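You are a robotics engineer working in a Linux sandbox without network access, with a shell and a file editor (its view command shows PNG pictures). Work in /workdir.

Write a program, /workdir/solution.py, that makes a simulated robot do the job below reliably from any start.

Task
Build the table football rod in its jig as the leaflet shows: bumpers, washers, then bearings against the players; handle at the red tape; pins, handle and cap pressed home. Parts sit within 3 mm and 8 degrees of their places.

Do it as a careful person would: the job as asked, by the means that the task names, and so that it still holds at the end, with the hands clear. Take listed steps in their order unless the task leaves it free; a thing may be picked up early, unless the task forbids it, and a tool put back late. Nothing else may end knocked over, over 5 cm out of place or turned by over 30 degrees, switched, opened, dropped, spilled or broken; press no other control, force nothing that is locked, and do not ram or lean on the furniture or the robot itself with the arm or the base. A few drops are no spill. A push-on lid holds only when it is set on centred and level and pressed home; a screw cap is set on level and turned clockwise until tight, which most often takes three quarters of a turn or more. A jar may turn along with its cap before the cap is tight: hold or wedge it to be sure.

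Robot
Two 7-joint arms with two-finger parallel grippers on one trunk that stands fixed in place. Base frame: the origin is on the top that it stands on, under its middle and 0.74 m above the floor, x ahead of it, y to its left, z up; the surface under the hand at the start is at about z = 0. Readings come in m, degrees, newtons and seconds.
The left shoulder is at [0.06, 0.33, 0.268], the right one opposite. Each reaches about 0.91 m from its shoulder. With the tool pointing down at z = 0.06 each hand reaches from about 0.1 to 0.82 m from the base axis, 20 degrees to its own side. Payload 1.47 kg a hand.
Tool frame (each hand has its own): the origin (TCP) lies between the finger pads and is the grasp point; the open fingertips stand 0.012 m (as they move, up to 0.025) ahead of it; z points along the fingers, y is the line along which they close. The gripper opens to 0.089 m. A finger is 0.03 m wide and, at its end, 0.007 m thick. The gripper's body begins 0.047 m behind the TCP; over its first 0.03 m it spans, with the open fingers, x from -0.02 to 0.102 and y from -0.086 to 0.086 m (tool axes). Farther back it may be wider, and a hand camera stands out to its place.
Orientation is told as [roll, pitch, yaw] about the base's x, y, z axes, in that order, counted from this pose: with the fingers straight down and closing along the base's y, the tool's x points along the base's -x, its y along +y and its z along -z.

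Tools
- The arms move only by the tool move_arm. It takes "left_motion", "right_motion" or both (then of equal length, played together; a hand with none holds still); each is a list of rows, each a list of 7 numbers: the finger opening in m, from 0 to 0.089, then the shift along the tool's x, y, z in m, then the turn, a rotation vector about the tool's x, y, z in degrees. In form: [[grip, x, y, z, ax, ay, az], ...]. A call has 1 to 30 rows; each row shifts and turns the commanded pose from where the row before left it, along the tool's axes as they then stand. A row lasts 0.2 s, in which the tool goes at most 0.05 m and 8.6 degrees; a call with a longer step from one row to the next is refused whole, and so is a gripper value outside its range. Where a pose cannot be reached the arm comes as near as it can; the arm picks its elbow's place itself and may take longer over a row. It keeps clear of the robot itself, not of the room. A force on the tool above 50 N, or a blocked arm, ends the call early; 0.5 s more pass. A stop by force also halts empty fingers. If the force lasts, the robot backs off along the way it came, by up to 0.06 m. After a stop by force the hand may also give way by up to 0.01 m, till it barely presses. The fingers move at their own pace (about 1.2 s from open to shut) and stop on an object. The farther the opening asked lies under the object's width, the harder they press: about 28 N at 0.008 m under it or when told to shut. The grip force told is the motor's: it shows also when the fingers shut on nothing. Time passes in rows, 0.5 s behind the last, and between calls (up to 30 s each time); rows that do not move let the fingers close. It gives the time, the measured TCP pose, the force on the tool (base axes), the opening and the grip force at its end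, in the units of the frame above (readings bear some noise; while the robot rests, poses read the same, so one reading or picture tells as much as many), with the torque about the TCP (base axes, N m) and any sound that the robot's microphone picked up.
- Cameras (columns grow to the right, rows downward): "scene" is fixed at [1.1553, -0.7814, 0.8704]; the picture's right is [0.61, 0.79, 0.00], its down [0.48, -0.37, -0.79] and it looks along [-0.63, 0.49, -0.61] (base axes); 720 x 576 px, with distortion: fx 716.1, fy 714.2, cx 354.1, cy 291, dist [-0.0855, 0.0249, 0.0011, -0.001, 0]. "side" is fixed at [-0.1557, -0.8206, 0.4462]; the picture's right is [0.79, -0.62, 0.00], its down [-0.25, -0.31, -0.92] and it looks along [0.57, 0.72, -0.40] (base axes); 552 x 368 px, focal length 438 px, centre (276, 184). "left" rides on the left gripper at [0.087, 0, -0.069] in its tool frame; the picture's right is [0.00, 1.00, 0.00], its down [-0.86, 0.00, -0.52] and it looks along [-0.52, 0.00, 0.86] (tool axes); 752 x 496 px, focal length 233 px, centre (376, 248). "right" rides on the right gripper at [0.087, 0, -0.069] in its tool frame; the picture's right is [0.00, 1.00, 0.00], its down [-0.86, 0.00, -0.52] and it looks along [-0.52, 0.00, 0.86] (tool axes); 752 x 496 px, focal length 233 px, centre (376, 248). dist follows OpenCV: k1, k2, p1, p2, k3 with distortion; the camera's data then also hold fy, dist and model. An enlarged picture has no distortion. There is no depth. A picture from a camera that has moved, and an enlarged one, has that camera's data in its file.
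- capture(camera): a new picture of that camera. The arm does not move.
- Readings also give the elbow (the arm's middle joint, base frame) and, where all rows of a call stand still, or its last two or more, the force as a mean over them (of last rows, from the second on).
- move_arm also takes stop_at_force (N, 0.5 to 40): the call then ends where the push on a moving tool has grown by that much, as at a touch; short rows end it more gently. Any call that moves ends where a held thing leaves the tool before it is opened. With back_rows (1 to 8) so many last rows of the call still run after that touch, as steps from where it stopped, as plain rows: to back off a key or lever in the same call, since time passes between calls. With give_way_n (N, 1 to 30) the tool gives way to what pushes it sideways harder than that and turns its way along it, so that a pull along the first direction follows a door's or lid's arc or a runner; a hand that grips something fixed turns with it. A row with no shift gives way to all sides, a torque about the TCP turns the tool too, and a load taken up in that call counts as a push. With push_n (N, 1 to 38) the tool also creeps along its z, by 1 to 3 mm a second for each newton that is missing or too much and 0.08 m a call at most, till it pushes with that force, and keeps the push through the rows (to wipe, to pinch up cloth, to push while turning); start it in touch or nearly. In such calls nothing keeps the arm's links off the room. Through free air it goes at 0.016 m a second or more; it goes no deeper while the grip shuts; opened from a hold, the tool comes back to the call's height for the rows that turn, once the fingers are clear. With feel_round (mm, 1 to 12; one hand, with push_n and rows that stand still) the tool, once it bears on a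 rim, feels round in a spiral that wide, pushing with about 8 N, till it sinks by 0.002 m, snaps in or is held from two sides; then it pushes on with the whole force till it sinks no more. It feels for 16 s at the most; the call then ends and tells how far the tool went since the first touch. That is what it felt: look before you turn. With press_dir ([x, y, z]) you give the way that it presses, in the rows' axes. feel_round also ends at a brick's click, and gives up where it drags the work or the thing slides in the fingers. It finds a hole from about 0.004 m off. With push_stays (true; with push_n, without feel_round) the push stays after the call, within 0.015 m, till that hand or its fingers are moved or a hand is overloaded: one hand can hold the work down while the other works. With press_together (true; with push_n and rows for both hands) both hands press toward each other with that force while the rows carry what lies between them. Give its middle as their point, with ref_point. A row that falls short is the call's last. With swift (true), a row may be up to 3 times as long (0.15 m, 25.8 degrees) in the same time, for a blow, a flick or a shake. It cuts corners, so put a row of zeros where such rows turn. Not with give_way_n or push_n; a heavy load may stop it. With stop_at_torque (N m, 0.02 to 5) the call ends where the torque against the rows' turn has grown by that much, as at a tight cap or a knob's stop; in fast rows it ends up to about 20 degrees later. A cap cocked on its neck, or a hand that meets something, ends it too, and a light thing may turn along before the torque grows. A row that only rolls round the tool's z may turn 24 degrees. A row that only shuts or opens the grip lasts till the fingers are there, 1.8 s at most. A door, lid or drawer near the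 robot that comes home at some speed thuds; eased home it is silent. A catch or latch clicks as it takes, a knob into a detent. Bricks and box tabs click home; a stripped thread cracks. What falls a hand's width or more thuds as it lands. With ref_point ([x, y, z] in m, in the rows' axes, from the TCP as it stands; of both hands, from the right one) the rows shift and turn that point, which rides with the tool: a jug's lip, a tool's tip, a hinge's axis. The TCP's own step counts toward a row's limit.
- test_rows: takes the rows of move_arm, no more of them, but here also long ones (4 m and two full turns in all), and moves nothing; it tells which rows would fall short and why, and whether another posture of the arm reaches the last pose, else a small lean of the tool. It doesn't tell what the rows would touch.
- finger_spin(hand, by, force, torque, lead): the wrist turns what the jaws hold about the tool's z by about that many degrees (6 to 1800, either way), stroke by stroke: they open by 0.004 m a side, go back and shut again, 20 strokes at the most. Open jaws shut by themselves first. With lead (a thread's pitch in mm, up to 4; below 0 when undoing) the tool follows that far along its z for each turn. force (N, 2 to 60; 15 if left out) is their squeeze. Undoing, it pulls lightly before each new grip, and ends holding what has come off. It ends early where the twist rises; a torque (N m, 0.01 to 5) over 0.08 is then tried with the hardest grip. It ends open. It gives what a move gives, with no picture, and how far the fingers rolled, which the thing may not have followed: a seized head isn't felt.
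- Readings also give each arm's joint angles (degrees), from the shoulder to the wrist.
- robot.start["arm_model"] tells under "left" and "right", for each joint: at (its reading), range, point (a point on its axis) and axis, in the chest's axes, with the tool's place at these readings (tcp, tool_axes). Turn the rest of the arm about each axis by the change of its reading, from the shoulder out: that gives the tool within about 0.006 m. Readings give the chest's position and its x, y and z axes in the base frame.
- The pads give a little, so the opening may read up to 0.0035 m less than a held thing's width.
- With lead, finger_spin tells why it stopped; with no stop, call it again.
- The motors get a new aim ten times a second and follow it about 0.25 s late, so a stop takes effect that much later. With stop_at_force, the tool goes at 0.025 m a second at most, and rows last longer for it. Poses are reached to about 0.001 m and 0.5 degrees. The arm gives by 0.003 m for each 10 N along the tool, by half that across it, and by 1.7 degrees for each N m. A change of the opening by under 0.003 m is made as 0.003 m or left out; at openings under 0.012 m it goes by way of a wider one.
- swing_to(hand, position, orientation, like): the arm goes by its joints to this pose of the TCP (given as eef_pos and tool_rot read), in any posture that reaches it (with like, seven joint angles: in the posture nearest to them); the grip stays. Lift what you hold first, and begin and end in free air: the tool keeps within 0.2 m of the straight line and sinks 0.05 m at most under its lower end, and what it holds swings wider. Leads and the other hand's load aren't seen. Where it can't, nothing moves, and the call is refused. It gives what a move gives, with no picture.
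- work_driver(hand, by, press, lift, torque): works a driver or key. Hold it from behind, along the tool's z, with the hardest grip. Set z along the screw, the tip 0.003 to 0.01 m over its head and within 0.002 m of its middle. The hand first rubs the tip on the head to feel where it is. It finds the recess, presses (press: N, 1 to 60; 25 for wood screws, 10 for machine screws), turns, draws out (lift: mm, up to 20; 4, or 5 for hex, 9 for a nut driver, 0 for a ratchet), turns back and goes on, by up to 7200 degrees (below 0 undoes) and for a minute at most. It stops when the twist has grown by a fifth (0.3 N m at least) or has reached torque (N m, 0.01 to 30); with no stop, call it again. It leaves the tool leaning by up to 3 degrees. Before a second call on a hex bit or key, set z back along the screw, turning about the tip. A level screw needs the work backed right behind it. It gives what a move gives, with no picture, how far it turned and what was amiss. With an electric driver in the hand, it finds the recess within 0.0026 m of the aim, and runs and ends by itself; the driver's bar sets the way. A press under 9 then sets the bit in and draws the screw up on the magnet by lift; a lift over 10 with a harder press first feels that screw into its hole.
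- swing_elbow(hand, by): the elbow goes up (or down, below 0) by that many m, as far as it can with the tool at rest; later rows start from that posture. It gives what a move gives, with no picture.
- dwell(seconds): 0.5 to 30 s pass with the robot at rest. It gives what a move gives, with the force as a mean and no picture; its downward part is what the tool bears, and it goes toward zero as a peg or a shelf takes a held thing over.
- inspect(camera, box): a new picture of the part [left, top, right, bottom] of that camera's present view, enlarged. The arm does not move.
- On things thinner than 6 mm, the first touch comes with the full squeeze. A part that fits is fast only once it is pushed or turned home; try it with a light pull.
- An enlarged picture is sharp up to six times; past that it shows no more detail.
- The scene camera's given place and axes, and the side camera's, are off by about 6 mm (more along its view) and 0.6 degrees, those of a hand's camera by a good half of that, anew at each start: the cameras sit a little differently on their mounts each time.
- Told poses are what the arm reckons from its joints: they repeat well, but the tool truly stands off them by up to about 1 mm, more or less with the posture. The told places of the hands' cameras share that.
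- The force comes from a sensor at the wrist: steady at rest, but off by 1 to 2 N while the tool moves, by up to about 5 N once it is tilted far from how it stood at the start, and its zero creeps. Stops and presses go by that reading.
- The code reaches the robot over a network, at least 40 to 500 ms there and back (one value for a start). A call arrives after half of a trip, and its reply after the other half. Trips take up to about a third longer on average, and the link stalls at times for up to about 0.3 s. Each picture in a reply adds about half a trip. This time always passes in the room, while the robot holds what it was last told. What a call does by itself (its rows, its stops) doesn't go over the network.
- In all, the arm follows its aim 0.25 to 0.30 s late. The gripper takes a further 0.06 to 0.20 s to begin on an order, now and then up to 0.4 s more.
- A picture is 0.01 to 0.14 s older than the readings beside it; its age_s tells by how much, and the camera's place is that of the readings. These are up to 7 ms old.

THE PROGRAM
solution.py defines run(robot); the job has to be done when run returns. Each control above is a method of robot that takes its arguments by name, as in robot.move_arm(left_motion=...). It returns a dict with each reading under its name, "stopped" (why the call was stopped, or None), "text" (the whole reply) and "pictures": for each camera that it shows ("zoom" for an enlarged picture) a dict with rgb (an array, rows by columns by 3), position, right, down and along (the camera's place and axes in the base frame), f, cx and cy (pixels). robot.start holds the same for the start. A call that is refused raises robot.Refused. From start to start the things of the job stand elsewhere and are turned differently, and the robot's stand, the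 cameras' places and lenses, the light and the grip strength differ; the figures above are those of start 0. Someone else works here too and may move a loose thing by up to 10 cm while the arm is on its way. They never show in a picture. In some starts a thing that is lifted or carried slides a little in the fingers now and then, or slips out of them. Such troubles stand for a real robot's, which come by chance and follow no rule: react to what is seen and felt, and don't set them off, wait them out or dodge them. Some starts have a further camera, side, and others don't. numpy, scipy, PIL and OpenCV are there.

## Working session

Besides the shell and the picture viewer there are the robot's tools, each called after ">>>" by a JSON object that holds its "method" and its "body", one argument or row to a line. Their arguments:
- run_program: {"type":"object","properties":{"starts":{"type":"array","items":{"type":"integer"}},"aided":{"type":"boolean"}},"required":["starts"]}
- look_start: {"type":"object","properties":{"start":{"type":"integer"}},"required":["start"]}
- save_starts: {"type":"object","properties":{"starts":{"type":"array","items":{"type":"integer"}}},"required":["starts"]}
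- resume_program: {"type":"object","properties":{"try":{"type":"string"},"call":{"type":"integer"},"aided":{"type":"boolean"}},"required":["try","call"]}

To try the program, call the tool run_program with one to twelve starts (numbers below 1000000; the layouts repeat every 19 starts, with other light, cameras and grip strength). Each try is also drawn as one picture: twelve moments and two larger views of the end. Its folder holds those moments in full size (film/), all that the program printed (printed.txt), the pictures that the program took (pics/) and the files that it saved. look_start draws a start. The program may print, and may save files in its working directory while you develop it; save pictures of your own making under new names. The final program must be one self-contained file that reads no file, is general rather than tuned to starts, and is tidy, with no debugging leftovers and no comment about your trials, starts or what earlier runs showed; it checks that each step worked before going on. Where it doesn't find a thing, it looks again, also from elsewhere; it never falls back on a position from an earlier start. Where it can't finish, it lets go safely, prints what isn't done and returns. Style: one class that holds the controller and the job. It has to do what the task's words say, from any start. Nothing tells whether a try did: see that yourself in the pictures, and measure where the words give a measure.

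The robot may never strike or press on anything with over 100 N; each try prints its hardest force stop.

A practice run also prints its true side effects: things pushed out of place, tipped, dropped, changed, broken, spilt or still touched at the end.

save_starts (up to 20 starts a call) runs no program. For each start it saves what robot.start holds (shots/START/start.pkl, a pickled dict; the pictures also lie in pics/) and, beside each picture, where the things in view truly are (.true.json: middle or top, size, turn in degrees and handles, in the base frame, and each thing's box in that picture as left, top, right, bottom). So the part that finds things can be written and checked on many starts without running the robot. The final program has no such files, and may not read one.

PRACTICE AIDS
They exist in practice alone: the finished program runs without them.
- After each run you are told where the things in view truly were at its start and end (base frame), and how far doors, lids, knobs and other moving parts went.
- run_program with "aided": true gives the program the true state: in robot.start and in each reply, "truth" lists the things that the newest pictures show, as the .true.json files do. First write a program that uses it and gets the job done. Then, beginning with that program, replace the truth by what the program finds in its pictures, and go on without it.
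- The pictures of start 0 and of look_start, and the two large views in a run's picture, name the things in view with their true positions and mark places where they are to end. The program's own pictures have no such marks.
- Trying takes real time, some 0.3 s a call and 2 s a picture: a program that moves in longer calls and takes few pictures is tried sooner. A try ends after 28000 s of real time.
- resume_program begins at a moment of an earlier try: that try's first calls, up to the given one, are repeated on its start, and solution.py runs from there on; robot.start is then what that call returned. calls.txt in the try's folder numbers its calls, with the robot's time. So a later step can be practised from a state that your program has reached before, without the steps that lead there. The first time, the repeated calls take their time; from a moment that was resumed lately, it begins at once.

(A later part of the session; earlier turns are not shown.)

```bash
cd /workdir && cat src/f_job.py
```

```text
    # ------------------------------------------------------------------ players, rod and chests

    def station(self, index, height):
        """The pose over one of the jig's three pockets."""
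        return self.all_of("jig")[0].pose @ frame([0.0, STATIONS[index] * MM, height])

    def fitted_at(self, kind, index):
        return min((thing for thing in self.all_of(kind) if thing.fitted),
                   key=lambda thing: np.linalg.norm(spot(thing.pose) - spot(self.station(index, ROD_HEIGHT))))

    def sits(self, hand, thing, goal):
        """Whether a thing that the hand has just let go of is seen to sit at its goal."""
        thing.pose = goal
        if not self.look_at(hand, thing, (2, 2, 0.5, 1.5, 1.5, 2), reach=0.0045):
            self.find_again(thing)
            return False
        thing.fitted = np.linalg.norm(spot(thing.pose) - spot(goal)) < 0.0028 and angle_between(thing.pose, goal) < 6.0
        return thing.fitted

    def fit_player(self, index):
        goal = self.station(index, PLAYER_FLOOR)
        hand, player, _ = self.fetch("player", goal[None])
        self.carry(hand, shifted(goal, Z * HOVER))
        self.bring(hand, shifted(goal, Z * 0.009))
        if self.feel_down(hand, goal) > 0.002:
            self.play({hand: self.still(hand, 2)}, push_n=6.0, feel_round=4.0)
        self.release(hand, 0.052)
        return self.sits(hand, player, goal)

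    def groove_line(self, rod):
        """The rod's pose in the players' grooves, with its holes up and over theirs."""
        points = np.array([spot(self.fitted_at("player", index).pose) for index in range(3)])
        along = (points[2] - points[0]) * np.sign((points[2] - points[0]) @ axis(rod.pose, 0))
        return frame([*points.mean(0)[:2], ROD_HEIGHT], turn(Z, heading(along)))

    def clear_line(self):
        """Moves a loose part aside that the rod would shut in. Returns True when there is none left."""
        rod = self.all_of("rod")[0]
        for thing in self.all_of("chest") + self.all_of("pin"):
            ways, resting = self.grasps(thing), rod.pose
            now = self.marks(thing, ways, [thing.pose], 0.005).max()
            rod.pose = self.groove_line(rod)
            later = self.marks(thing, ways, [thing.pose], 0.005).max()
            rod.pose = resting
            if later < min(0.45, 0.8 * now) and now > 0:
                plan = self.plan(thing, *self.goals(thing.kind, 1), aside=True)
                if self.pick(plan.hand, thing, plan.way):
                    self.put_down(plan.hand, plan.goal)
                return False
        return True

    def rod_grasps(self, rod, goal):
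        """A grasp for each hand that suits the rod's place and its goal."""
        options = {}
        for hand in HANDS:
            end, ways = SIDE[hand] * np.sign(axis(rod.pose, 0)[1]), []
            for along, side, roll in product(np.arange(0.06, 0.39, 0.015), (0.0, 180.0), (0.0, -20.0, 20.0)):
                axes = attitude(side, 0.0, roll)
                pose = frame(X * end * along - axes[:, 2] * (tip_reach(0.015) - 0.007), axes)
                demerit = abs(roll) / 150 + abs(along - 0.24) + 0.15 * (axes[0, 0] * end < 0)
                ways.append(SimpleNamespace(pose=pose, width=0.015, along=along, demerit=demerit))
            marks = self.marks(rod, ways, [rod.pose, goal], 0.014)[HANDS.index(hand)].min(0)
            options[hand] = list(zip(marks, ways))
        pairs = [(min(left[0], right[0]) + 0.1 * (left[0] + right[0]), left[1].pose, right[1].pose)
                 for left in options["left"] for right in options["right"] if left[1].along + right[1].along > 0.3]
        mark, *grasps = max(pairs, key=lambda pair: pair[0])
        if mark <= 0:
            raise Trouble("the rod is out of reach")
        return dict(zip(HANDS, grasps))

    def move_both(self, poses, step=0.02, rest=0, **options):
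        count = max(len(self.rows(hand, [poses[hand]], step)) for hand in HANDS)
        return self.play({hand: self.rows(hand, [poses[hand]], step, count) + self.still(hand, rest) for hand in HANDS},
                         **options)

    def shift_both(self, offset, **options):
        return self.move_both({hand: shifted(self.aim[hand], offset) for hand in HANDS}, **options)

    def grip_both(self, opening):
        self.opening = {hand: opening for hand in HANDS}
        self.play({hand: self.still(hand) for hand in HANDS})

    def measure_rod(self, rod, points):
        """Corrects the rod's place along its axis and its roll by its tape and holes."""
        views = []
        for point in points:
            hand = self.visit(point, 0.17, (90.0, 270.0), (15.0, 0.0, 30.0))
            views.append(self.snap(hand, point, 0.13))
            for player in self.all_of("player"):
                if np.linalg.norm(spot(player.pose) - point) < 0.03:
                    self.measure(views[-1], player, (1.5, 1.5, 0.2, 0.5, 0.5, 1.5), reach=0.003)
        if rod.fitted:
            line = self.groove_line(rod)
            rod.pose = shifted(line, axis(line, 0) * ((spot(rod.pose) - spot(line)) @ axis(line, 0)))
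        results = []
        for roll, slide in product((0.0, -20.0, 20.0), (0.0, -0.004, 0.004)):
            pose = rod.pose @ frame(X * slide, turn(X, roll))
            scenery = self.pieces([rod]) + [(pose, part) for part in DRAWINGS["rod"] if part.solid]
            spread = (3, 0.2, 0.2, 10, 0, 0.05) if rod.fitted else (3, 0.7, 0.2, 10, 0, 0.1)
            results.append(fit(views, "markings", pose, spread, scenery, level_axes(pose)))
        pose, mark = max(results, key=lambda result: result[1])
        if mark > FAIR:
            rod.pose = pose
        return mark > FAIR

    def lay_rod(self):
        rod = self.all_of("rod")[0]
        if not rod.fitted and not self.measure_rod(rod, placed(rod.pose, [X * -0.355, X * -0.17, X * 0.17])):
            self.find_again(rod)
            return False
        goal = self.groove_line(rod)
        grasps = self.rod_grasps(rod, goal)
        for hand in HANDS:
            self.park(hand)
        self.grip_both(0.029)
        for hand in HANDS:
            self.travel(hand, shifted(rod.pose @ grasps[hand], Z * HOVER))
        for hand in HANDS:
            self.settle(hand, shifted(rod.pose @ grasps[hand], Z * 0.02))
            self.shift(hand, -Z * 0.02, step=0.005, stop_at_force=6.0)
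            self.settle(hand, rod.pose @ grasps[hand])
        self.grip_both(0.007)
        self.held = {hand: (rod, grasps[hand]) for hand in HANDS}
        height = ROD_HEIGHT + (0.008 if rod.fitted else 0.034)
        self.shift_both(Z * (height - spot(rod.pose)[2]), step=0.01)
        self.move_both({hand: shifted(goal, Z * (height - ROD_HEIGHT)) @ grasps[hand] for hand in HANDS}, step=0.015)
        self.shift_both(Z * (ROD_HEIGHT + 0.008 - height), step=0.01, rest=2)
        for _ in range(3):
            self.shift_both(np.mean([spot(goal) - spot(self.held_pose(hand)) for hand in HANDS], 0) * [0.6, 0.6, 0.0])
        self.shift_both(-Z * 0.010, step=0.001, rest=1, stop_at_force=3.0)
        self.held = {hand: None for hand in HANDS}
        self.grip_both(0.029)
        self.shift_both(Z * HOVER)
        rod.pose, rod.fitted = goal, True
        if not self.measure_rod(rod, [spot(self.station(index, ROD_HEIGHT)) for index in (2, 1, 0)]):
            return False
        goal = self.groove_line(rod)
        return np.linalg.norm(spot(rod.pose) - spot(goal)) < 0.0008 and angle_between(rod.pose, goal) < 5.0

    def hole(self, index):
        """The place of the rod's hole at a station, on its axis."""
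        holes = placed(self.all_of("rod")[0].pose, np.outer(STATIONS, X) * MM)
        return holes[np.linalg.norm(holes - spot(self.station(index, ROD_HEIGHT)), axis=1).argmin()]

    def goals(self, kind, index):
        """The poses in which a chest or a pin is held at a station, and the things that it may touch there."""
        if kind == "chest":
            goal = frame([*self.hole(index)[:2], ROD_HEIGHT], self.station(index, 0.0)[:3, :3])
            return goal[None], self.all_of("rod") + self.all_of("player")
        upright = turn(Z, np.arange(0.0, 360.0, 15.0)) @ turn(Y, 90.0)
        return frame([*self.hole(index)[:2], CHEST_TOP + 0.028], upright), ()

    def fit_chest(self, index):
        hand, chest, goal = self.fetch("chest", *self.goals("chest", index))
        self.carry(hand, shifted(goal, Z * HOVER))
        for toward_head in (0.0015, 0.003, 0.0):
            self.bring(hand, shifted(goal, Z * 0.014 + axis(goal, 0) * toward_head))
            if self.feel_down(hand, shifted(goal, Z * 0.0055)) < 0.0:
                self.shift(hand, (spot(goal) - spot(self.held_pose(hand))) * [1, 1, 0], rest=1)
                if self.feel_down(hand, goal) < 0.0015:
                    break
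        self.release(hand, 0.04)
        return self.sits(hand, chest, goal)

    # ------------------------------------------------------------------ pins

    def set_pin(self, index):
        """Takes a pin and starts it in the holes of a chest and the rod. Returns it, or None if it did not go in."""
        chest = self.fitted_at("chest", index)
        hand, pin, goal = self.fetch("pin", *self.goals("pin", index))
        self.look_in_hand(hand)
        height = CHEST_TOP + DRAWINGS["pin"][1].high[0]
        ahead = unit(axis(goal @ self.held[hand][1], 2) * [1, 1, 0])
        along = axis(self.all_of("rod")[0].pose, 0)

        def depth():
            return height - spot(self.held_pose(hand))[2]

        for forward, sideways in PECKS[:5]:
            over = frame([*spot(chest.pose)[:2], height + 0.04], goal[:3, :3])
            view = self.carry(hand, over, spot(chest.pose) + Z * 0.014)
            self.measure(view, chest, (1.5, 3, 0.3, 0.5, 0.5, 1.0), reach=0.012)
            touching = frame([*placed(chest.pose, Z * 0.014)[:2], height], goal[:3, :3])
            self.bring(hand, shifted(touching, Z * 0.006 + (ahead * forward + np.cross(Z, ahead) * sideways) * MM))
            self.feel_down(hand, shifted(touching, -Z * 0.012))
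            for slide in (0.0, 0.0012, -0.0012, 0.0024, -0.0024):
                if 0.004 < depth() < 0.008:
                    self.shift(hand, Z * 0.002)
                    self.shift(hand, along * (slide + (self.hole(index) - spot(self.held_pose(hand))) @ along), step=0.003)
                    self.feel_down(hand, shifted(touching, -Z * 0.012))
            if depth() >= 0.008:
                self.shift(hand, -Z * (0.018 - depth()), step=0.001, stop_at_force=10.0)
                self.release(hand, 0.024, -axis(self.aim[hand], 2) * 0.04)
                self.shift(hand, Z * 0.05)
                pin.pose = frame(spot(pin.pose), goal[:3, :3])
                return pin
            self.shift(hand, Z * (depth() + 0.02), step=0.005)
        self.put_down(hand, self.plan_down(hand))
        return None

    def plan_down(self, hand):
        """The best open place for the thing that a hand holds."""
        thing, grasp = self.held[hand]
        places = self.open_places(thing)
        return places[self.rate(hand, places @ grasp, self.opening[hand] + 0.02).argmax()]

    def press(self, hand, direction, way, force=PRESS):
        """Pushes on in short steps till the force is reached or the tool has gone so far."""
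        start, zero = spot(self.pose(hand)), self.force(hand)
        for _ in range(40):
            missing = force - (zero - self.force(hand)) @ direction
            if missing < 1.0 or (spot(self.pose(hand)) - start) @ direction > way:
                break
            if not self.shift(hand, direction * np.clip(missing * GIVE / 2, 0.0007, 0.004), step=0.002):
                break

    def fit_pin(self, index):
        """Starts a pin, unless one stands in this chest already, and presses it home with the shut fingers."""
        standing = [pin for pin in self.all_of("pin") if np.linalg.norm(spot(pin.pose) - self.hole(index)) < 0.045
                    and axis(pin.pose, 0)[2] < -0.9]
        pin = standing[0] if standing else self.set_pin(index)
        if pin is None:
            return False
        home = frame([*spot(pin.pose)[:2], CHEST_TOP + 0.004], pin.pose[:3, :3])
        tools = frame(spot(home) + Z * (0.004 + tip_reach(0.0)), np.array([attitude(yaw) for yaw in range(0, 360, 45)]))
        hand, tool = self.handiest([tools, shifted(tools, Z * HOVER)], 0.0, [pin])

        def proud():
            return spot(self.pose(hand))[2] - spot(tool)[2]

        self.set_grip(hand, 0.0)
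        self.travel(hand, shifted(tool, Z * HOVER))
        self.settle(hand, shifted(tool, Z * 0.028))
        self.shift(hand, -Z * 0.034, step=0.002, stop_at_force=4.0)
        self.press(hand, -Z, proud() + 0.004)
        pin.pose = shifted(home, Z * proud())
        self.shift(hand, Z * HOVER)
        self.set_grip(hand, 0.04)
        if spot(pin.pose)[2] < spot(home)[2] - 0.003 or not self.look_at(hand, pin, (2, 2, 0.3, 0, 0, 0), reach=0.006):
            self.find_again(pin)
            return False
        pin.fitted = spot(pin.pose)[2] < spot(home)[2] + 0.002
        return pin.fitted

    def handiest(self, stages, opening, skip):
        """The hand, and the first pose of the series, that suit best all along; the other hand is parked."""
        options = []
        for hand in HANDS:
            effort = np.abs(self.postures(hand, stages[0])[0] - self.joints(hand)).max(1)
            reach = np.linalg.norm(spot(stages[0]) - self.shoulder[hand], axis=1)
            marks = np.min([self.rate(hand, poses, opening, skip) for poses in stages], 0) - effort / 1000 - reach
            options.append((marks.max(), hand, stages[0][marks.argmax()]))
        _, hand, pose = max(options, key=lambda option: option[0])
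        self.park(OTHER[hand])
        return hand, pose

    # ------------------------------------------------------------------ parts that go over the rod's ends

    def on_rod(self, end, distance):
        """The pose on the rod's axis at a distance toward an end, with x inward and z up."""
        rod = self.all_of("rod")[0].pose
        return frame(placed(rod, X * end * distance), turn(Z, heading(-end * axis(rod, 0))))

    def along_rod(self, end, pose):
        return end * placed(inverse(self.all_of("rod")[0].pose), spot(pose))[0]

    def thread(self, kind, end):
        """Takes a part and sets it onto an end of the rod. Returns the part, or None if it did not go on."""
        rod, half = self.all_of("rod")[0], max(part.high[0] for part in DRAWINGS[kind])
        rolls = frame(axes=turn(X, np.array([0.0, -20.0, 20.0])))
        before = rod.pose
        hand, thing, goal = self.fetch(kind, self.on_rod(end, ROD_END + half + 0.004) @ rolls, [rod])
        view = self.carry(hand, shifted(goal, Z * HOVER), placed(rod.pose, X * end * (ROD_END - 0.03)))
        self.measure_end(view, rod)
        goal = rod.pose @ inverse(before) @ goal
        inward = axis(goal, 0) * np.sign(axis(goal, 0) @ axis(self.on_rod(end, 0.0), 0))
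        self.bring(hand, shifted(goal, Z * 0.025 - inward * 0.004))

        def depth():
            return ROD_END + half - self.along_rod(end, self.held_pose(hand))

        for up, aside in PECKS:
            self.bring(hand, shifted(goal, (np.cross(Z, inward) * aside + Z * up) * MM))
            self.shift(hand, inward * 0.016, step=0.001, stop_at_force=6.0)
            if depth() > 0.007:
                break
            self.shift(hand, -inward * (depth() + 0.004), step=0.004)
        else:
            self.shift(hand, Z * HOVER)
            self.put_down(hand, self.plan_down(hand))
            thing.pose = turned_about(thing.pose, spot(thing.pose), 180.0)
            return None
        self.shift(hand, inward * (THREAD[kind] - depth()), step=0.003, stop_at_force=6.0)
        self.release(hand, self.width(hand) + 0.012)
        thing.pose = self.on_rod(end, self.along_rod(end, thing.pose))
        return thing

    def measure_end(self, view, rod):
        """Corrects the rod's pose, within the play of the pockets, by the bright band on one of its ends."""
        pose, mark = fit([view], "gleam", rod.pose, (0, 0.5, 0, 0, 0, 0.25), self.in_the_way(rod), level_axes(rod.pose), 0.004)
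        if mark > FAIR:
            rod.pose = pose

    def push_home(self, thing, end):
        """Pushes a part along the rod with the fingers' edges. Returns how far short of its seat it stays."""
        half = max(part.high[0] for part in DRAWINGS[thing.kind])
        opening = 0.0 if thing.kind in ("cap", "handle") else 0.021
        first, last = self.along_rod(end, thing.pose) + half + FINGER_EDGE + 0.008, SEATS[thing.kind] + half + FINGER_EDGE
        forks = frame(Z * (tip_reach(opening) - 0.009), np.array([attitude(0.0), attitude(180.0)]))
        stages = [self.on_rod(end, distance) @ forks for distance in (first, (first + last) / 2, last + 0.01)]
        hand, tool = self.handiest(stages, opening, [thing] + self.all_of("rod"))
        inward = axis(self.on_rod(end, 0.0), 0)

        def short():
            return self.along_rod(end, self.pose(hand)) - last

        self.set_grip(hand, max(opening, 0.0))
        self.travel(hand, shifted(tool, Z * HOVER))
        self.settle(hand, shifted(tool, Z * 0.025))
        self.shift(hand, -Z * 0.025, step=0.005, stop_at_force=5.0)
        self.settle(hand, tool)
        if short() > 0.012:
            self.shift(hand, inward * (short() - 0.008), step=0.01, stop_at_force=5.0)
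        self.shift(hand, inward * (short() + 0.004), step=0.001, stop_at_force=5.0)
        if thing.kind in ("cap", "handle"):
            self.press(hand, inward, short() + 0.012)
        left = short()
        thing.pose = self.on_rod(end, SEATS[thing.kind] + max(left, 0.0))
        self.move(hand, shifted(self.pose(hand), -inward * 0.005), step=0.005)
        self.shift(hand, Z * HOVER)
        return hand, left

    def fit_on_end(self, kind, end):
        on = [thing for thing in self.all_of(kind) if not thing.fitted
              and np.linalg.norm(placed(inverse(self.all_of("rod")[0].pose), spot(thing.pose))[1:]) < 0.005]
        thing = on[0] if on else self.thread(kind, end)
        if thing is None:
            return False
        hand, left = self.push_home(thing, end)
        self.set_grip(hand, 0.05)
        if not self.look_at(hand, thing, (3, 0.5, 0.3, 0, 0.5, 0.5)):
            self.find_again(thing)
            return False
        thing.fitted = left < 0.0025 and self.along_rod(end, thing.pose) - SEATS[kind] < 0.005
        return thing.fitted

    # ------------------------------------------------------------------ the job

    def steps(self):
        """The leaflet's steps: what each is called, its method and the method's arguments."""
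        steps = [(f"player {index + 1}", self.fit_player, index) for index in range(3)]
        steps += [("room for the rod", self.clear_line), ("rod", self.lay_rod)]
        steps += [(f"chest {index + 1}", self.fit_chest, index) for index in range(3)]
        steps += [(f"pin {index + 1}", self.fit_pin, index) for index in range(3)]
        steps += [(f"{kind} at the {name} end", self.fit_on_end, kind, end) for kind in ("bumper", "washer", "bearing")
                  for name, end in (("handle", -1), ("cap", 1))]
        return steps + [("cap", self.fit_on_end, "cap", 1), ("handle", self.fit_on_end, "handle", -1)]

    def insist(self, name, step, *arguments):
        """Does a step, and does it again where its check fails or its part gets lost."""
        for _ in range(6):
            try:
                if step(*arguments):
                    return
            except Lost as lost:
                self.let_go()
                self.find_again(lost.args[0])
        raise Trouble(f"{name} did not pass its check")

    def let_go(self):
        """Sets down what the hands hold and lifts them clear."""
        for hand in HANDS:
            if self.held[hand]:
                self.shift(hand, -Z * spot(self.pose(hand))[2], step=0.005, stop_at_force=3.0)
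        for hand in HANDS:
            if self.held[hand] or spot(self.pose(hand))[2] < 0.12:
                self.release(hand, min(MAX_OPENING, self.width(hand) + 0.014))

    def build(self):
        steps = self.steps()
        try:
            self.take_stock()
            while steps:
                self.insist(*steps[0])
                steps.pop(0)
        except (Trouble, Lost, self.robot.Refused) as trouble:
            print(f"Stopped: {trouble}. Not done: " + ", ".join(step[0] for step in steps))
            self.let_go()
        for hand in HANDS:
            self.park(hand)
```

```bash
cd /workdir && cat src/d_vision.py src/e_handling.py
```

```text
    def survey(self, stands=STANDS):
        """Pictures of the whole work top, taken by both hands from high up."""
        views = []
        for ahead, aside, pitch in stands:
            for hand in sorted(HANDS, key=lambda hand: SIDE[hand] * spot(self.pose(hand))[1]):
                self.travel(hand, frame([ahead, SIDE[hand] * aside, 0.30], attitude(180.0, pitch)))
            views += [self.enlarge(hand, [left, 0, left + 440, 290]) for hand in HANDS for left in (0, 312)]
        return views

    def screw_views(self, hand):
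        """Pictures of the jig's screws from all round."""
        jig, views = self.all_of("jig")[0], []
        self.park(OTHER[hand])
        for along, yaw, slant, distance in ((0, 180, 0, 0.22), (1, 90, 25, 0.2), (-1, 90, -10, 0.2),
                                            (0, 180, 30, 0.27), (-1, 270, 25, 0.2), (1, 270, -10, 0.2)):
            point = placed(jig.pose, SCREWS.mean(0) + Y * along * SCREWS[:, 1].max())
            self.travel(hand, self.viewpoint(hand, point, distance, yaw, slant))
            views.append(self.snap(hand, point, 0.15 if along else 0.22))
        return views

    def calibrate(self, views):
        """Finds the jig's place, how each camera sits on its hand and how far each arm is off."""
        jig, seen = self.all_of("jig")[0], []
        for view in views:
            for screw in SCREWS:
                pose = jig.pose @ frame(screw)
                if in_view(view, spot(pose), 25.0):
                    pose = search(view, "screw", [pose], 0.012)[0]
                    pose, mark = fit([view], "screw", pose, (3, 3, 0, 0, 0, 0), reach=0.002)
                    if mark > FAIR:
                        seen.append((view, screw, project(view, spot(pose))))
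        if min(sum(view.hand == hand for view, _, _ in seen) for hand in HANDS) < 6:
            raise Trouble("the jig's screws were not seen")
        sigma = np.array([0.02, 0.02, 0, 0, 0, 0.03] + ([0.0035] * 3 + [0.007] * 3 + [0.0006, 0.0006, 0.001]) * 2)

        def unpack(values):
            jig_error, *errors = np.split(values * sigma, [6, 15])
            return (jig.pose @ twist(jig_error), {hand: twist(error[:6]) for hand, error in zip(HANDS, errors)},
                    {hand: error[6:] for hand, error in zip(HANDS, errors)})

        def misses(values):
            pose, mount_error, bias = unpack(values)
            rows = [values]
            for view, screw, pixel in seen:
                local = placed(inverse(view.pose @ mount_error[view.hand]), placed(pose, screw) + bias[view.hand])
                rows.append((local[:2] - (pixel - view.centre) * local[2] / view.f) / 0.0003)
            return np.concatenate(rows)

        values = least_squares(misses, np.zeros(len(sigma)), loss="soft_l1", f_scale=2.0).x
        values = least_squares(misses, values, loss="cauchy", f_scale=2.5).x
        jig.pose, self.mount_error, self.bias = unpack(values)
        self.aim = {hand: shifted(self.aim[hand], -self.bias[hand]) for hand in HANDS}

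    # ------------------------------------------------------------------ finding things

    def all_of(self, kind):
        return [thing for thing in self.things if thing.kind == kind]

    def scenery(self, point, reach, skip=()):
        """The known pieces round a point."""
        return [(pose, part) for pose, part in self.pieces(skip) if np.linalg.norm(gap_to(pose, part, point)) < reach]

    def ground(self, point):
        """The height of the board or of the table under a point."""
        boards = [(thing.pose, DRAWINGS[thing.kind][0]) for thing in self.all_of("jig") + self.all_of("tray")]
        return max([0.0] + [part.high[2] for pose, part in boards if not gap_to(pose, part, point)[:2].any()])

    def taken(self, point, kind, skip):
        """Whether a patch at this point belongs to a thing that is known already."""
        skip = list(skip) + ([] if kind in FIXTURES else self.all_of("jig") + self.all_of("tray"))
        skip += self.all_of("rod") if kind == "rest" else []
        return any(np.linalg.norm(gap_to(pose, part, [*point[:2], placed(pose, (part.low + part.high) / 2)[2]])) < 0.002
                   for pose, part in self.walls + self.pieces(skip))

    def has_room(self, kind, pose, skip):
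        """Whether a part could lie so without being inside another thing."""
        skip = list(skip) + (self.all_of("tray") if kind in IN_TRAY else [])
        corners = np.concatenate([part.corners for part in DRAWINGS[kind]])
        return self.clearance(placed(pose, corners)[None], 0.0, skip)[0] > -0.0025

    def match(self, views, kind, place, skip=()):
        """Fits a thing to the patch at a place. Returns its pose and a mark."""
        span, step, reach = SWEEPS.get(kind, (180.0, 12.0, 0.0075))
        corners = np.concatenate([part.corners for part in DRAWINGS[kind]])
        lying = shifted(LIES[kind], -placed(LIES[kind], np.array(KIT[kind].patch) * MM) * [1, 1, 0])
        foot = frame([*place[:2], 0.0 if kind in FIXTURES else self.ground(place)])
        scenery = self.scenery(spot(foot @ lying), np.linalg.norm(corners, axis=1).max() + 0.05, skip)

        def merit(view):
            steepness = unit(spot(view.pose) - place)[2]
            return in_view(view, place, 15.0) * (0.1 + in_view(view, placed(foot @ lying, corners)).mean()) * steepness

        stands = {}
        for view in sorted(filter(merit, views), key=merit, reverse=True):
            stands.setdefault(tuple(spot(view.pose).round(2)), view)
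        views = list(stands.values())[:3]
        views = [view for view in views if merit(view) > 0.6 * merit(views[0])]
        best = foot @ lying, 0.0
        for view in views[:2]:
            pose = search(view, kind, turned_about(foot @ lying, place, np.arange(-span, span, step)), reach, scenery)[0]
            about = placed(pose, np.array(KIT[kind].patch) * MM)
            turns = turned_about(pose, about, np.array([0.0, -0.4, 0.4]) * step)
            pose = search(view, kind, turns, max(0.0045, reach / 5), scenery)[0]
            spread = (reach / 2 / MM, reach / 2 / MM, 0, 0, 0, step / 2)
            result = fit([view] if kind == "jig" else views, kind, pose, spread, scenery, reach=max(0.003, reach / 4))
            best = max(best, result, key=lambda result: result[1])
            if not FAIR / 3 < best[1] < KIT[kind].sure:
                break
        return best

    def detect(self, views, kind, count, skip=()):
        """The poses of up to so many things of a kind that the views show, besides the known ones."""
        entry = KIT[kind]
        height = placed(LIES[kind], np.array(entry.patch) * MM)[2] + (0.006 if kind in IN_TRAY else 0.0)
        places = [placed(tray.pose, [x * MM, y * MM, height]) for tray in self.all_of("tray")
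                  for nest, x, y, _, _ in NESTS if nest == kind]
        places += list(patches(views, entry.colours, np.array(entry.size) * MM, height, self.table))
        peaks = (place for place in places if not self.taken(place, kind, skip))
        found = []
        for _, place in zip(range(4 + 6 * count), peaks):
            pose, mark = self.match(views, kind, place, skip)
            if mark > entry.sure / 2 and (kind in FIXTURES or self.has_room(kind, pose, skip)):
                found = sorted(found + [(mark, pose)], key=lambda result: -result[0])
                found = [(mark, pose) for index, (mark, pose) in enumerate(found) if not any(
                    np.linalg.norm(spot(pose) - spot(other)) < max(entry.size) * MM for _, other in found[:index])]
            if sum(mark > entry.sure for mark, _ in found) >= count:
                break
        return [pose for _, pose in found[:count]]

    def note(self, views, kinds):
        """Adds the things of these kinds that the views show and that are not known yet."""
        for kind in kinds:
            known = len(self.all_of(kind))
            if known < KIT[kind].count:
                for number, pose in enumerate(self.detect(views, kind, KIT[kind].count - known), known + 1):
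                    self.things.append(SimpleNamespace(name=f"{kind} {number}", kind=kind, pose=LIES[kind], fitted=False))
                    self.update(self.things[-1], pose)

    def sweep(self):
        """Closer pictures of the whole work top, piece by piece."""
        views = []
        for index, aside in enumerate(np.arange(-0.45, 0.46, 0.18)):
            for ahead in (0.16, 0.36, 0.52)[::1 if index % 2 else -1]:
                point = np.array([ahead, aside, 0.0])
                hand = self.visit(point, 0.26)
                if hand:
                    views.append(self.snap(hand, point, 0.3))
        return views

    def take_stock(self):
        """Finds the jig, calibrates the cameras on it, and finds everything else."""
        views = self.survey()
        self.table = table_top(views)
        self.note(views, ["jig"])
        if not self.things:
            views += self.survey(OTHER_STANDS)
            self.note(views, ["jig"])
        if not self.things:
            raise Trouble("the jig was not found")
        self.calibrate([view for hand in HANDS for view in self.screw_views(hand)])
        for view in views:
            view.pose = shifted(view.pose @ self.mount_error[view.hand], -self.bias[view.hand])
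        self.note(views, KIT)
        for look in (lambda: self.survey(OTHER_STANDS), self.sweep):
            if self.missing():
                self.note(look(), KIT)
        if self.missing():
            raise Trouble("not found: " + ", ".join(self.missing()))

    def missing(self):
        return [kind for kind in KIT if kind not in ("pin block", "rest", "dish") and len(self.all_of(kind)) < KIT[kind].count]

    def find_again(self, thing):
        """Looks all over for a thing that is not where it was."""
        for look in (self.survey, lambda: self.survey(OTHER_STANDS), self.sweep):
            for pose in self.detect(look(), thing.kind, 1, [thing]):
                self.update(thing, pose)
                return
        raise Trouble(f"the {thing.kind} was not found again")

    def update(self, thing, pose):
        """A cap or handle looks alike from both ends, so it is taken to point about as before."""
        if thing.kind in IN_TRAY and axis(pose, 0) @ axis(thing.pose, 0) < 0:
            pose = turned_about(pose, spot(pose), 180.0)
        thing.pose = pose

    # ------------------------------------------------------------------ close looks

    def in_the_way(self, thing):
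        """The pieces round a thing and in the hands, which may hide it or lie behind it."""
        middle, radius = extent(thing.kind)
        return self.scenery(placed(thing.pose, middle), radius + 0.04, [thing]) + [
            (self.held_pose(hand), part) for hand in HANDS if self.held[hand] for part in DRAWINGS[self.held[hand][0].kind]]

    def measure(self, view, thing, spread, turns=(0.0,), reach=0.009):
        """Corrects a thing's pose by a close view. Returns False if it is not about where it should be."""
        middle, scenery = placed(thing.pose, extent(thing.kind)[0]), self.in_the_way(thing)
        axes = level_axes(thing.pose)
        plane = axes[:, 0], axes[:, 1] * (spread[1] >= spread[0] / 2)
        found = search(view, thing.kind, turned_about(thing.pose, middle, np.array(turns)), reach, scenery, plane)[0]
        pose, mark = max((fit([view], thing.kind, pose, spread, scenery, axes, 0.002) for pose in (thing.pose, found)),
                         key=lambda result: result[1])
        if mark > 0.6 * KIT[thing.kind].sure:
            thing.pose = pose
        return mark > 0.6 * KIT[thing.kind].sure

    def look_at(self, hand, thing, spread, turns=(0.0,), reach=0.009):
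        middle, radius = extent(thing.kind)
        return self.measure(self.snap(hand, placed(thing.pose, middle), 2 * radius + 0.035), thing, spread, turns, reach)

    def look_in_hand(self, hand, toward=None):
        """Measures how the held thing sits in the fingers. Returns the view, which may take in a point too."""
        thing, tool, pose = self.held[hand][0], self.pose(hand), self.held_pose(hand)
        middle, radius = extent(thing.kind)
        middle = placed(pose, middle)
        toward = middle if toward is None else toward
        view = self.snap(hand, (middle + toward) / 2, 2 * radius + 0.025 + np.linalg.norm(toward - middle) / 2)
        scenery = self.scenery(middle, radius + 0.1)
        pinch = placed(tool, Z * (tip_reach(self.width(hand)) - 0.005))
        firm = fit([view], thing.kind, pose, (1.2, 0.3, 1.2, 0.3, 1.5, 0.7), scenery, tool[:3, :3], 0.002)
        pivots = float(axis(pose, 0)[2] > -0.9)
        turns = np.unique(np.array([0.0, -7.0, 7.0, -14.0, 14.0, -24.0, 24.0]) * pivots)
        slid = search(view, thing.kind, turned_about(pose, pinch, turns, axis(tool, 1)), 0.009, scenery, (Z, np.zeros(3)))[0]
        slid = fit([view], thing.kind, slid, (2, 0.3, 3 * pivots, 0.3, 6 * pivots, 1), scenery, tool[:3, :3], 0.003)
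        shown = [mark * len(outline(view, thing.kind, pose, scenery).points) for pose, mark in (firm, slid)]
        self.held[hand] = thing, inverse(slid[0] if slid[1] > firm[1] + 0.08 and shown[1] > shown[0] else firm[0]) @ tool
        return view

    # ------------------------------------------------------------------ taking and setting down

    def grasps(self, thing):
        """Ways to hold a thing: the tool's pose in its frame, its width there, and a demerit."""
        ways = []
        for yaw, width, height, depth, floor, pitches, aside, demerit in GRIPS[thing.kind]:
            middle = spot(thing.pose) + Z * height * MM
            for side, pitch, offset in product((0.0, 180.0), pitches, {0, -aside, aside}):
                axes = level_axes(thing.pose) @ attitude(yaw + side, pitch)
                pose = frame(middle - axes @ [offset * MM, 0.0, tip_reach(width * MM) - depth * MM], axes)
                corners = [(x, 0.0, tip_reach(width * MM) - z) for x, z in FINGERTIP]
                lift = max(0.0, self.ground(middle) + floor * MM - placed(pose, corners)[:, 2].min())
                if lift < 0.7 * depth * MM:
                    ways.append(SimpleNamespace(
                        pose=inverse(thing.pose) @ shifted(pose, Z * lift), width=width * MM, exact=not demerit,
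                        demerit=demerit + abs(pitch - pitches[0]) / 150 + abs(offset) / 100))
        return ways

    def marks(self, thing, ways, poses, gap, skip=()):
        """Marks for holding a thing at some poses, by hand, pose and way to hold it."""
        marks = np.zeros((len(HANDS), len(poses), len(ways)))
        for width in {way.width for way in ways}:
            chosen = [index for index, way in enumerate(ways) if way.width == width]
            tools = (np.asarray(poses)[:, None] @ np.array([ways[index].pose for index in chosen])).reshape(-1, 4, 4)
            for row, hand in enumerate(HANDS):
                low = self.rate(hand, tools, width + gap, (thing, *skip))
                high = (self.postures(hand, shifted(tools, Z * HOVER))[1] - 3.0) / 10.0
                marks[row][:, chosen] = np.minimum(low, high).reshape(len(poses), -1)
        return marks - [way.demerit for way in ways] * (marks > 0) * marks

    def open_places(self, thing):
        """Poses on open table, away from where the rod is to go, at which a thing can be put down."""
        ground = level_grid(0.012)[70:250:10, 150:-150:10].reshape(-1, 3)
        free = np.minimum(self.clearance(ground[:, None], 0.0, (thing,), enough=0.1),
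                          np.abs(placed(inverse(self.all_of("jig")[0].pose), ground)[:, 0]) - 0.02)
        merit = np.minimum(free - extent(thing.kind)[1], 0.045) - 0.03 * np.abs(ground[:, 1])
        poses = []
        for _ in range(3):
            place = ground[merit.argmax()] * [1, 1, 0]
            merit[np.linalg.norm(ground - place, axis=1) < 0.15] = -1.0
            centred = shifted(LIES[thing.kind], -extent(thing.kind)[0] * [1, 1, 0])
            poses += list(frame(place, turn(Z, np.arange(0.0, 360.0, 30.0))) @ centred)
        return np.array(poses)

    def plan(self, thing, goals, skip=(), aside=False):
        """Picks a hand, a way to hold the thing and a goal; or a place on the way, if none suits."""
        def best(ways, here, there, goals, direct):
            both = np.minimum(here, there) + 0.1 * (here + there) * (np.minimum(here, there) > 0)
            row, goal, way = np.unravel_index(np.argmax(both), both.shape)
            return SimpleNamespace(thing=thing, hand=HANDS[row], way=ways[way], goal=goals[goal], direct=direct,
                                   mark=both.max())

        ways = self.grasps(thing)
        here = self.marks(thing, ways, [thing.pose], 0.005)
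        exact = [way for way in ways if way.exact]
        there = self.marks(thing, exact, goals, 0.004, skip)
        there -= np.abs(axis(goals, 2)[:, 2] - axis(goals[0], 2)[2])[:, None] * 0.3
        direct = best(exact, here[:, :, :len(exact)], there, goals, True)
        if direct.mark > 0.5 and not aside:
            return direct
        places = self.open_places(thing)
        onward = np.minimum(self.marks(thing, exact, places, 0.012), there.max(1, keepdims=True)).max((0, 2))
        chosen = np.argsort(-here.max((0, 1)))[:8]
        ways = [ways[index] for index in chosen]
        down = np.minimum(self.marks(thing, ways, places, 0.008), onward[:, None])
        staged = best(ways, here[:, :, chosen], down, places, False)
        return staged if aside or direct.mark <= 0 or staged.mark > 1.3 * direct.mark + 0.15 else direct

    def pick(self, hand, thing, way):
        """Takes a thing and lifts it. Returns False if it has to be planned anew."""
        self.park(OTHER[hand])
        planned = thing.pose
        angles = self.postures(hand, (planned @ way.pose)[None])[0]
        gaps = (0.02, 0.014, 0.009, 0.005)
        gap = next((gap for gap in gaps if self.arm_clearance(hand, angles, way.width + gap, (thing,))[0] > 0.003), gaps[-1])
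        self.set_grip(hand, max(way.width + gap, 0.024))
        self.travel(hand, shifted(planned @ way.pose, Z * HOVER))
        turns = [0.0, -8.0, 8.0] + ([180.0, 172.0, 188.0] if thing.kind == "pin" else [])
        if not self.look_at(hand, thing, (3, 3, 0, 0, 0, 6), turns):
            self.find_again(thing)
            return False
        tool = thing.pose @ way.pose
        if angle_between(thing.pose, planned) > 15 or self.rate(hand, tool[None], way.width + gap, (thing,))[0] <= 0:
            return False
        self.opening[hand] = way.width + gap
        self.settle(hand, shifted(tool, Z * 0.03))
        self.shift(hand, -Z * 0.012, step=0.006, stop_at_force=6.0)
        self.settle(hand, shifted(tool, Z * 0.018))
        self.shift(hand, -Z * 0.018, step=0.003, rest=1, stop_at_force=5.0)
        if spot(self.pose(hand))[2] > spot(tool)[2] + 0.002:
            self.shift(hand, Z * HOVER)
            return False
        self.settle(hand, tool)
        self.set_grip(hand, way.width - SQUEEZE.get(thing.kind, 0.008))
        if abs(self.width(hand) - way.width) > 0.0045:
            self.release(hand, way.width + gap)
            return False
        self.held[hand] = thing, inverse(thing.pose) @ tool @ frame(spot(inverse(tool) @ self.pose(hand)) * [1, 0, 1])
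        self.shift(hand, Z * 0.012, step=0.006)
        self.shift(hand, Z * (HOVER - 0.012), step=0.02)
        return True

    def release(self, hand, opening, away=Z * HOVER):
        """Opens the fingers and takes the hand away."""
        if self.held[hand]:
            self.held[hand][0].pose = self.held_pose(hand)
        self.held[hand] = None
        self.set_grip(hand, opening)
        self.shift(hand, unit(away) * 0.015, step=0.008)
        self.shift(hand, away - unit(away) * 0.015)

    def carry(self, hand, pose, toward=None):
        """Brings the held thing to a pose in free air and sees how it then sits in the fingers."""
        if not self.travel(hand, pose @ self.held[hand][1]):
            self.travel(hand, pose @ self.held[hand][1])
        return self.look_in_hand(hand, toward)

    def bring(self, hand, pose):
        self.settle(hand, pose @ self.held[hand][1])

    def feel_down(self, hand, goal, force=3.0):
        """Lowers the held thing to a goal's height, or till it touches. Returns how far above it it stays."""
        def above():
            return spot(self.held_pose(hand))[2] - spot(goal)[2]

        self.shift(hand, -Z * (above() + 0.002), step=0.0015, rest=1, stop_at_force=force)
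        return above()

    def put_down(self, hand, pose):
        """Sets the held thing on the table."""
        thing = self.held[hand][0]
        self.carry(hand, shifted(pose, Z * HOVER))
        self.bring(hand, shifted(pose, Z * 0.012))
        self.feel_down(hand, pose, 2.0)
        self.release(hand, self.width(hand) + 0.012)
        thing.pose = pose

    def fetch(self, kind, goals, skip=()):
        """Gets a loose thing of a kind into a hand that can bring it to one of the goals."""
        for _ in range(8):
            plans = [self.plan(thing, goals, skip) for thing in self.all_of(kind) if not thing.fitted]
            plan = max(plans, key=lambda plan: plan.mark + 0.5 * plan.direct * (plan.mark > 0.2))
            if plan.mark <= 0:
                break
            if self.pick(plan.hand, plan.thing, plan.way):
                if plan.direct:
                    return plan.hand, plan.thing, plan.goal
                self.put_down(plan.hand, plan.goal)
        raise Trouble(f"a {kind} could not be taken")
```

```bash
cd /workdir && cat dev.py dev_a.py dev_r.py ed.py lg.sh build.sh; ls runs | tail -5
```

```text
import pickle, os, sys, time, traceback
np.set_printoptions(precision=4,suppress=True,linewidth=160)
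class Proxy:
    def __init__(s,robot,start):
        s.r=robot; s.start=start; s.f=open('log.txt','a'); s.n=0; s.Refused=robot.Refused; s.truth={}; s.pics=[]
    def log(s,*a): print(*a,file=s.f,flush=True)
    def __getattr__(s,name):
        fn=getattr(s.r,name)
        def call(**k):
            s.n+=1
            try: r=fn(**k)
            except s.r.Refused as e:
                s.log(s.n,name,'REFUSED',e); raise
            if 'truth' in r: s.truth=r['truth']
            who='<'.join(f.name for f in traceback.extract_stack()[-2:-7:-1] if f.name not in('run','<module>'))
            if name=='inspect': s.log(s.n,'inspect',k['camera'],who); return r
            if 'time' not in r: return r
            hs=[h for h in HANDS if k.get('hand')==h or h+'_motion' in k] or HANDS
            opt={a:b for a,b in k.items() if a not in('left_motion','right_motion','hand','position','orientation','like')}
            s.log(s.n,'%.0fs'%r['time'],who,opt or '',*['%s p%s r%s F%s w%.1f/%.0f'%(h[0].upper(),np.round(np.array(r[h+'_eef_pos'])*1e3,1).tolist(),r[h+'_tool_rot'],r[h+'_contact_force'],r[h+'_grip_width']*1e3,r[h+'_grasp_force']) for h in hs],
                  ('q%s'%np.round(r[hs[0]+'_joint angles']).astype(int).tolist() if name=='swing_to' else ''), 'STOP '+str(r['stopped'])[:150] if r['stopped'] else '',
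                  ' | '.join(l[:260] for l in r['text'].split('\n') if not l.startswith(('left_','right_','chest','time')) and l.strip() and 'joints allow' not in l and 'stops so far' not in l and (not r['stopped'] or 'heard' in l)))
            return r
        return call
def dump(b,name):
    d={k:v for k,v in b.__dict__.items() if k!='robot' and not callable(v)}
    pickle.dump((b.robot.start,d,b.robot.n),open(name+'.pkl','wb')); b.robot.log('CHECKPOINT',name,b.robot.n)
def restore(cls,robot,path):
    start,d,n=pickle.load(open(path,'rb')); b=cls.__new__(cls); b.__dict__.update(d); b.robot=Proxy(robot,start); b.robot.n=n; return b
# dev: records pictures, fits and steps
_mv,_fit=make_view,fit
PEEK=()
REC=SimpleNamespace(n=0,b=None,quiet=0)
def make_view(picture,pose,hidden,hand=None):
    v=_mv(picture,pose,hidden,hand); v.rgb=picture['rgb']; return v
def fit(views,kind,pose,spread,scenery=(),axes=np.eye(3),reach=0.003):
    p,m=_fit(views,kind,pose,spread,scenery,axes,reach)
    if not REC.quiet and kind!='screw':
        d=inverse(frame(spot(pose),axes))@p@inverse(pose)@frame(spot(pose),axes)
        REC.b.robot.log('   fit',kind,'v%s'%[v.n for v in views],'m%.2f'%m,(spot(p)*1e3).round(1).tolist(),'h%.1f'%heading(axis(p,0)),'d',(spot(d)*1e3).round(1).tolist(),Rotation.from_matrix(d[:3,:3]).as_rotvec(degrees=True).round(1).tolist())
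        for v in views: pickle.dump((v.n,kind,pose,p,m,spread,[(a,b.colour,b.corners,b.solid) for a,b in scenery] if 0 else None),open('fits.pkl','ab'))
    return p,m
class Dev(RodBuilder):
    def enlarge(s,hand,box):
        REC.b=s; v=RodBuilder.enlarge(s,hand,box); s.count=v.n=getattr(s,'count',0)+1
        pickle.dump(dict(rgb=cv2.imencode('.png',v.rgb)[1],f=v.f,centre=v.centre,pose=v.pose,hand=hand,tool=s.pose(hand),width=s.width(hand),things=[(t.name,t.kind,t.pose) for t in s.things],held={h:x and (x[0].name,x[1]) for h,x in s.held.items()}),open('v%03d.pkl'%v.n,'wb'))
        s.robot.log('   pic',v.n); return v
    def detect(s,views,kind,count,skip=()):
        REC.quiet=1; r=RodBuilder.detect(s,views,kind,count,skip); REC.quiet=0
        s.robot.log('  DETECT',kind,[((spot(p)*1e3).round().astype(int).tolist(),round(heading(axis(p,0)))) for p in r]); return r
    def plan(s,thing,*a,**k):
        p=RodBuilder.plan(s,thing,*a,**k); g=thing.pose@p.way.pose
        s.robot.log('  PLAN',thing.name,p.hand,'direct' if p.direct else 'via %s'%(spot(p.goal)*1e3).round(),'%.2f'%p.mark,'w%.0f dem%.2f'%(p.way.width*1e3,p.way.demerit)); return p
    def peek(s,point,span=0.09,hand=None,cams=('scene','side')):
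        for c in cams:
            P=s.robot.start['pictures'].get(c)
            if P is None: continue
            v=SimpleNamespace(f=P['f'],centre=np.array([P['cx'],P['cy']]),pose=told_pose(P)); m=project(v,point); h=max(P['rgb'].shape[1]/12,v.f*span/2/depth_of(v,point)); hh=np.array([h,h*.8])
            m=np.clip(m,hh,np.array(P['rgb'].shape[1::-1])-hh)
            im=s.robot.inspect(camera=c,box=[int(x) for x in (*(m-hh),*(m+hh))])['pictures']['zoom']['rgb']; cv2.imwrite('k%04d_%s.png'%(s.robot.n,c),im[...,::-1])
        if hand: im=s.snap(hand,point,0.06).rgb; cv2.imwrite('k%04d_%s.png'%(s.robot.n,hand),im[...,::-1])
    def feel_down(s,hand,goal,force=3.0):
        kind=s.held[hand][0].kind; r=RodBuilder.feel_down(s,hand,goal,force); s.robot.log('   above %.1f'%(r*1e3))
        if kind in PEEK and spot(goal)[2]>0.04: s.peek(spot(goal)-Z*.018,hand=hand)
        return r
    def insist(s,name,step,*a):
        REC.b=s; dump(s,'ck_'+name.replace(' ','_'))
        if name==getattr(s,'until',None): raise SystemExit
        def logged(*a):
            try: r=step(*a)
            except Lost as e: s.robot.log('STEP',name,'LOST'); print(name,'LOST'); raise
            s.robot.log('STEP',name,r)
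            if not r: print(name,'again')
            return r
        RodBuilder.insist(s,name,logged,*a)
def fresh(robot,until=None):
    b=Dev(Proxy(robot,robot.start)); REC.b=b; b.until=until
    try: b.build()
    except SystemExit: pass
    dump(b,'end')
def again(robot,run,name,until=None):
    b=restore(Dev,robot,glob.glob(f'/workdir/runs/{run}*/ck_{name}.pkl')[0]); REC.b=b; b.until=until; b.take_stock=lambda:None
    if run=='020':
        for k in ('cap','handle'):
            t=b.all_of(k)[0]; p=t.pose; t.pose=LIES[k]; b.update(t,p)
    steps=b.steps(); names=[s[0].replace(' ','_') for s in steps]; b.steps=lambda: steps[names.index(name):]
    try: b.build()
    except SystemExit: pass
import glob
def raw(robot,run,name,n=0):
    b=restore(Dev,robot,glob.glob(f'/workdir/runs/{run}*/ck_{name}.pkl')[0]); REC.b=b; b.state=robot.start; b.robot.n=n
    for h in HANDS: b.aim[h]=b.pose(h); b.held[h]=None; b.opening[h]=max(0.0,b.width(h))
    return b
def tru(b,*names):
    r=b.robot.r.capture(camera='scene'); t=r.get('truth'); t=t if isinstance(t,list) else [x for v in t.values() for x in (v if isinstance(v,list) else [v])]
    b.robot.log('TRUTH',*[(x['name'],x['centre'],x.get('yaw'),x.get('tilt')) for x in t if isinstance(x,dict) and any(n in x.get('name','') for n in names)])
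def run(robot):
    b=restore(Dev,robot,glob.glob('/workdir/runs/025*/ck_bumper_at_the_handle_end.pkl')[0]); REC.b=b; L=b.robot.log
    def plan(thing,goals,skip=(),aside=False):
        ways=[w for w in b.grasps(thing)]; here=b.marks(thing,ways,[thing.pose],0.005); there=b.marks(thing,ways,goals,0.004,skip)
        both=np.minimum(here,there); row,goal,way=np.unravel_index(both.argmax(),both.shape); L('DIRECT',both.max(),row,goal,way)
        return SimpleNamespace(thing=thing,hand=HANDS[row],way=ways[way],goal=goals[goal],direct=True,mark=both.max())
    old=b.plan; b.plan=plan
    try: b.fit_on_end('cap',1)
    except Trouble as e: L('TROUBLE',e)
    tru(b,'cap','player rod'); b.plan=old
    t=b.all_of('handle')[0]; p=b.plan(t,b.on_rod(-1,.5)[None],aside=True)
    if b.pick(p.hand,t,p.way): b.put_down(p.hand,p.goal)
    b.fit_on_end('handle',-1); tru(b,'cap','player rod')
    dump(b,'end')
def sub(path,a,b,n=1):
    path='/workdir/'+path; s=open(path).read(); assert a in s,(path,a); open(path,'w').write(s.replace(a,b,n))
def between(path,a,b,new):
    path='/workdir/'+path; s=open(path).read(); i=s.index(a); j=s.index(b,i+1) if b else len(s); open(path,'w').write(s[:i]+new+s[j:])
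#!/bin/bash
# lg.sh PATTERN [n] [run prefix]: grep a run's log (newest by default); FROM=pattern starts there
d=$(ls -d /workdir/runs/${3}* | tail -1); awk -v p="${FROM:-.}" '$0~p{f=1} f' $d/log.txt | grep -v '<settle' | grep -E "$1" | sed -e 's/play<//; s/move<//; s/shift<//; s/stops so far.*//; s/stopped in row \([0-9]*\) ([a-z]* hand): the force on the tool changed.*/r\1/; s/{.stop_at_force.: \([0-9.]*\)}/<\1N>/; s/<logged//; s/<insist//g; s/, /,/g; s/-0\.0\([],]\)/0\1/g; s/\([[,]\)0\.0\([],]\)/\10\2/g' | cut -c1-${W:-170} | ${CUT:-tail} -${2:-30}
#!/bin/bash
# build.sh [dev files...]  -> solution.py
cd /workdir; cat src/[a-y]_*.py "$@" > solution.py; python3 -m py_compile solution.py
044_start0
045_start0
046_start0
047_start0
048_start0
```

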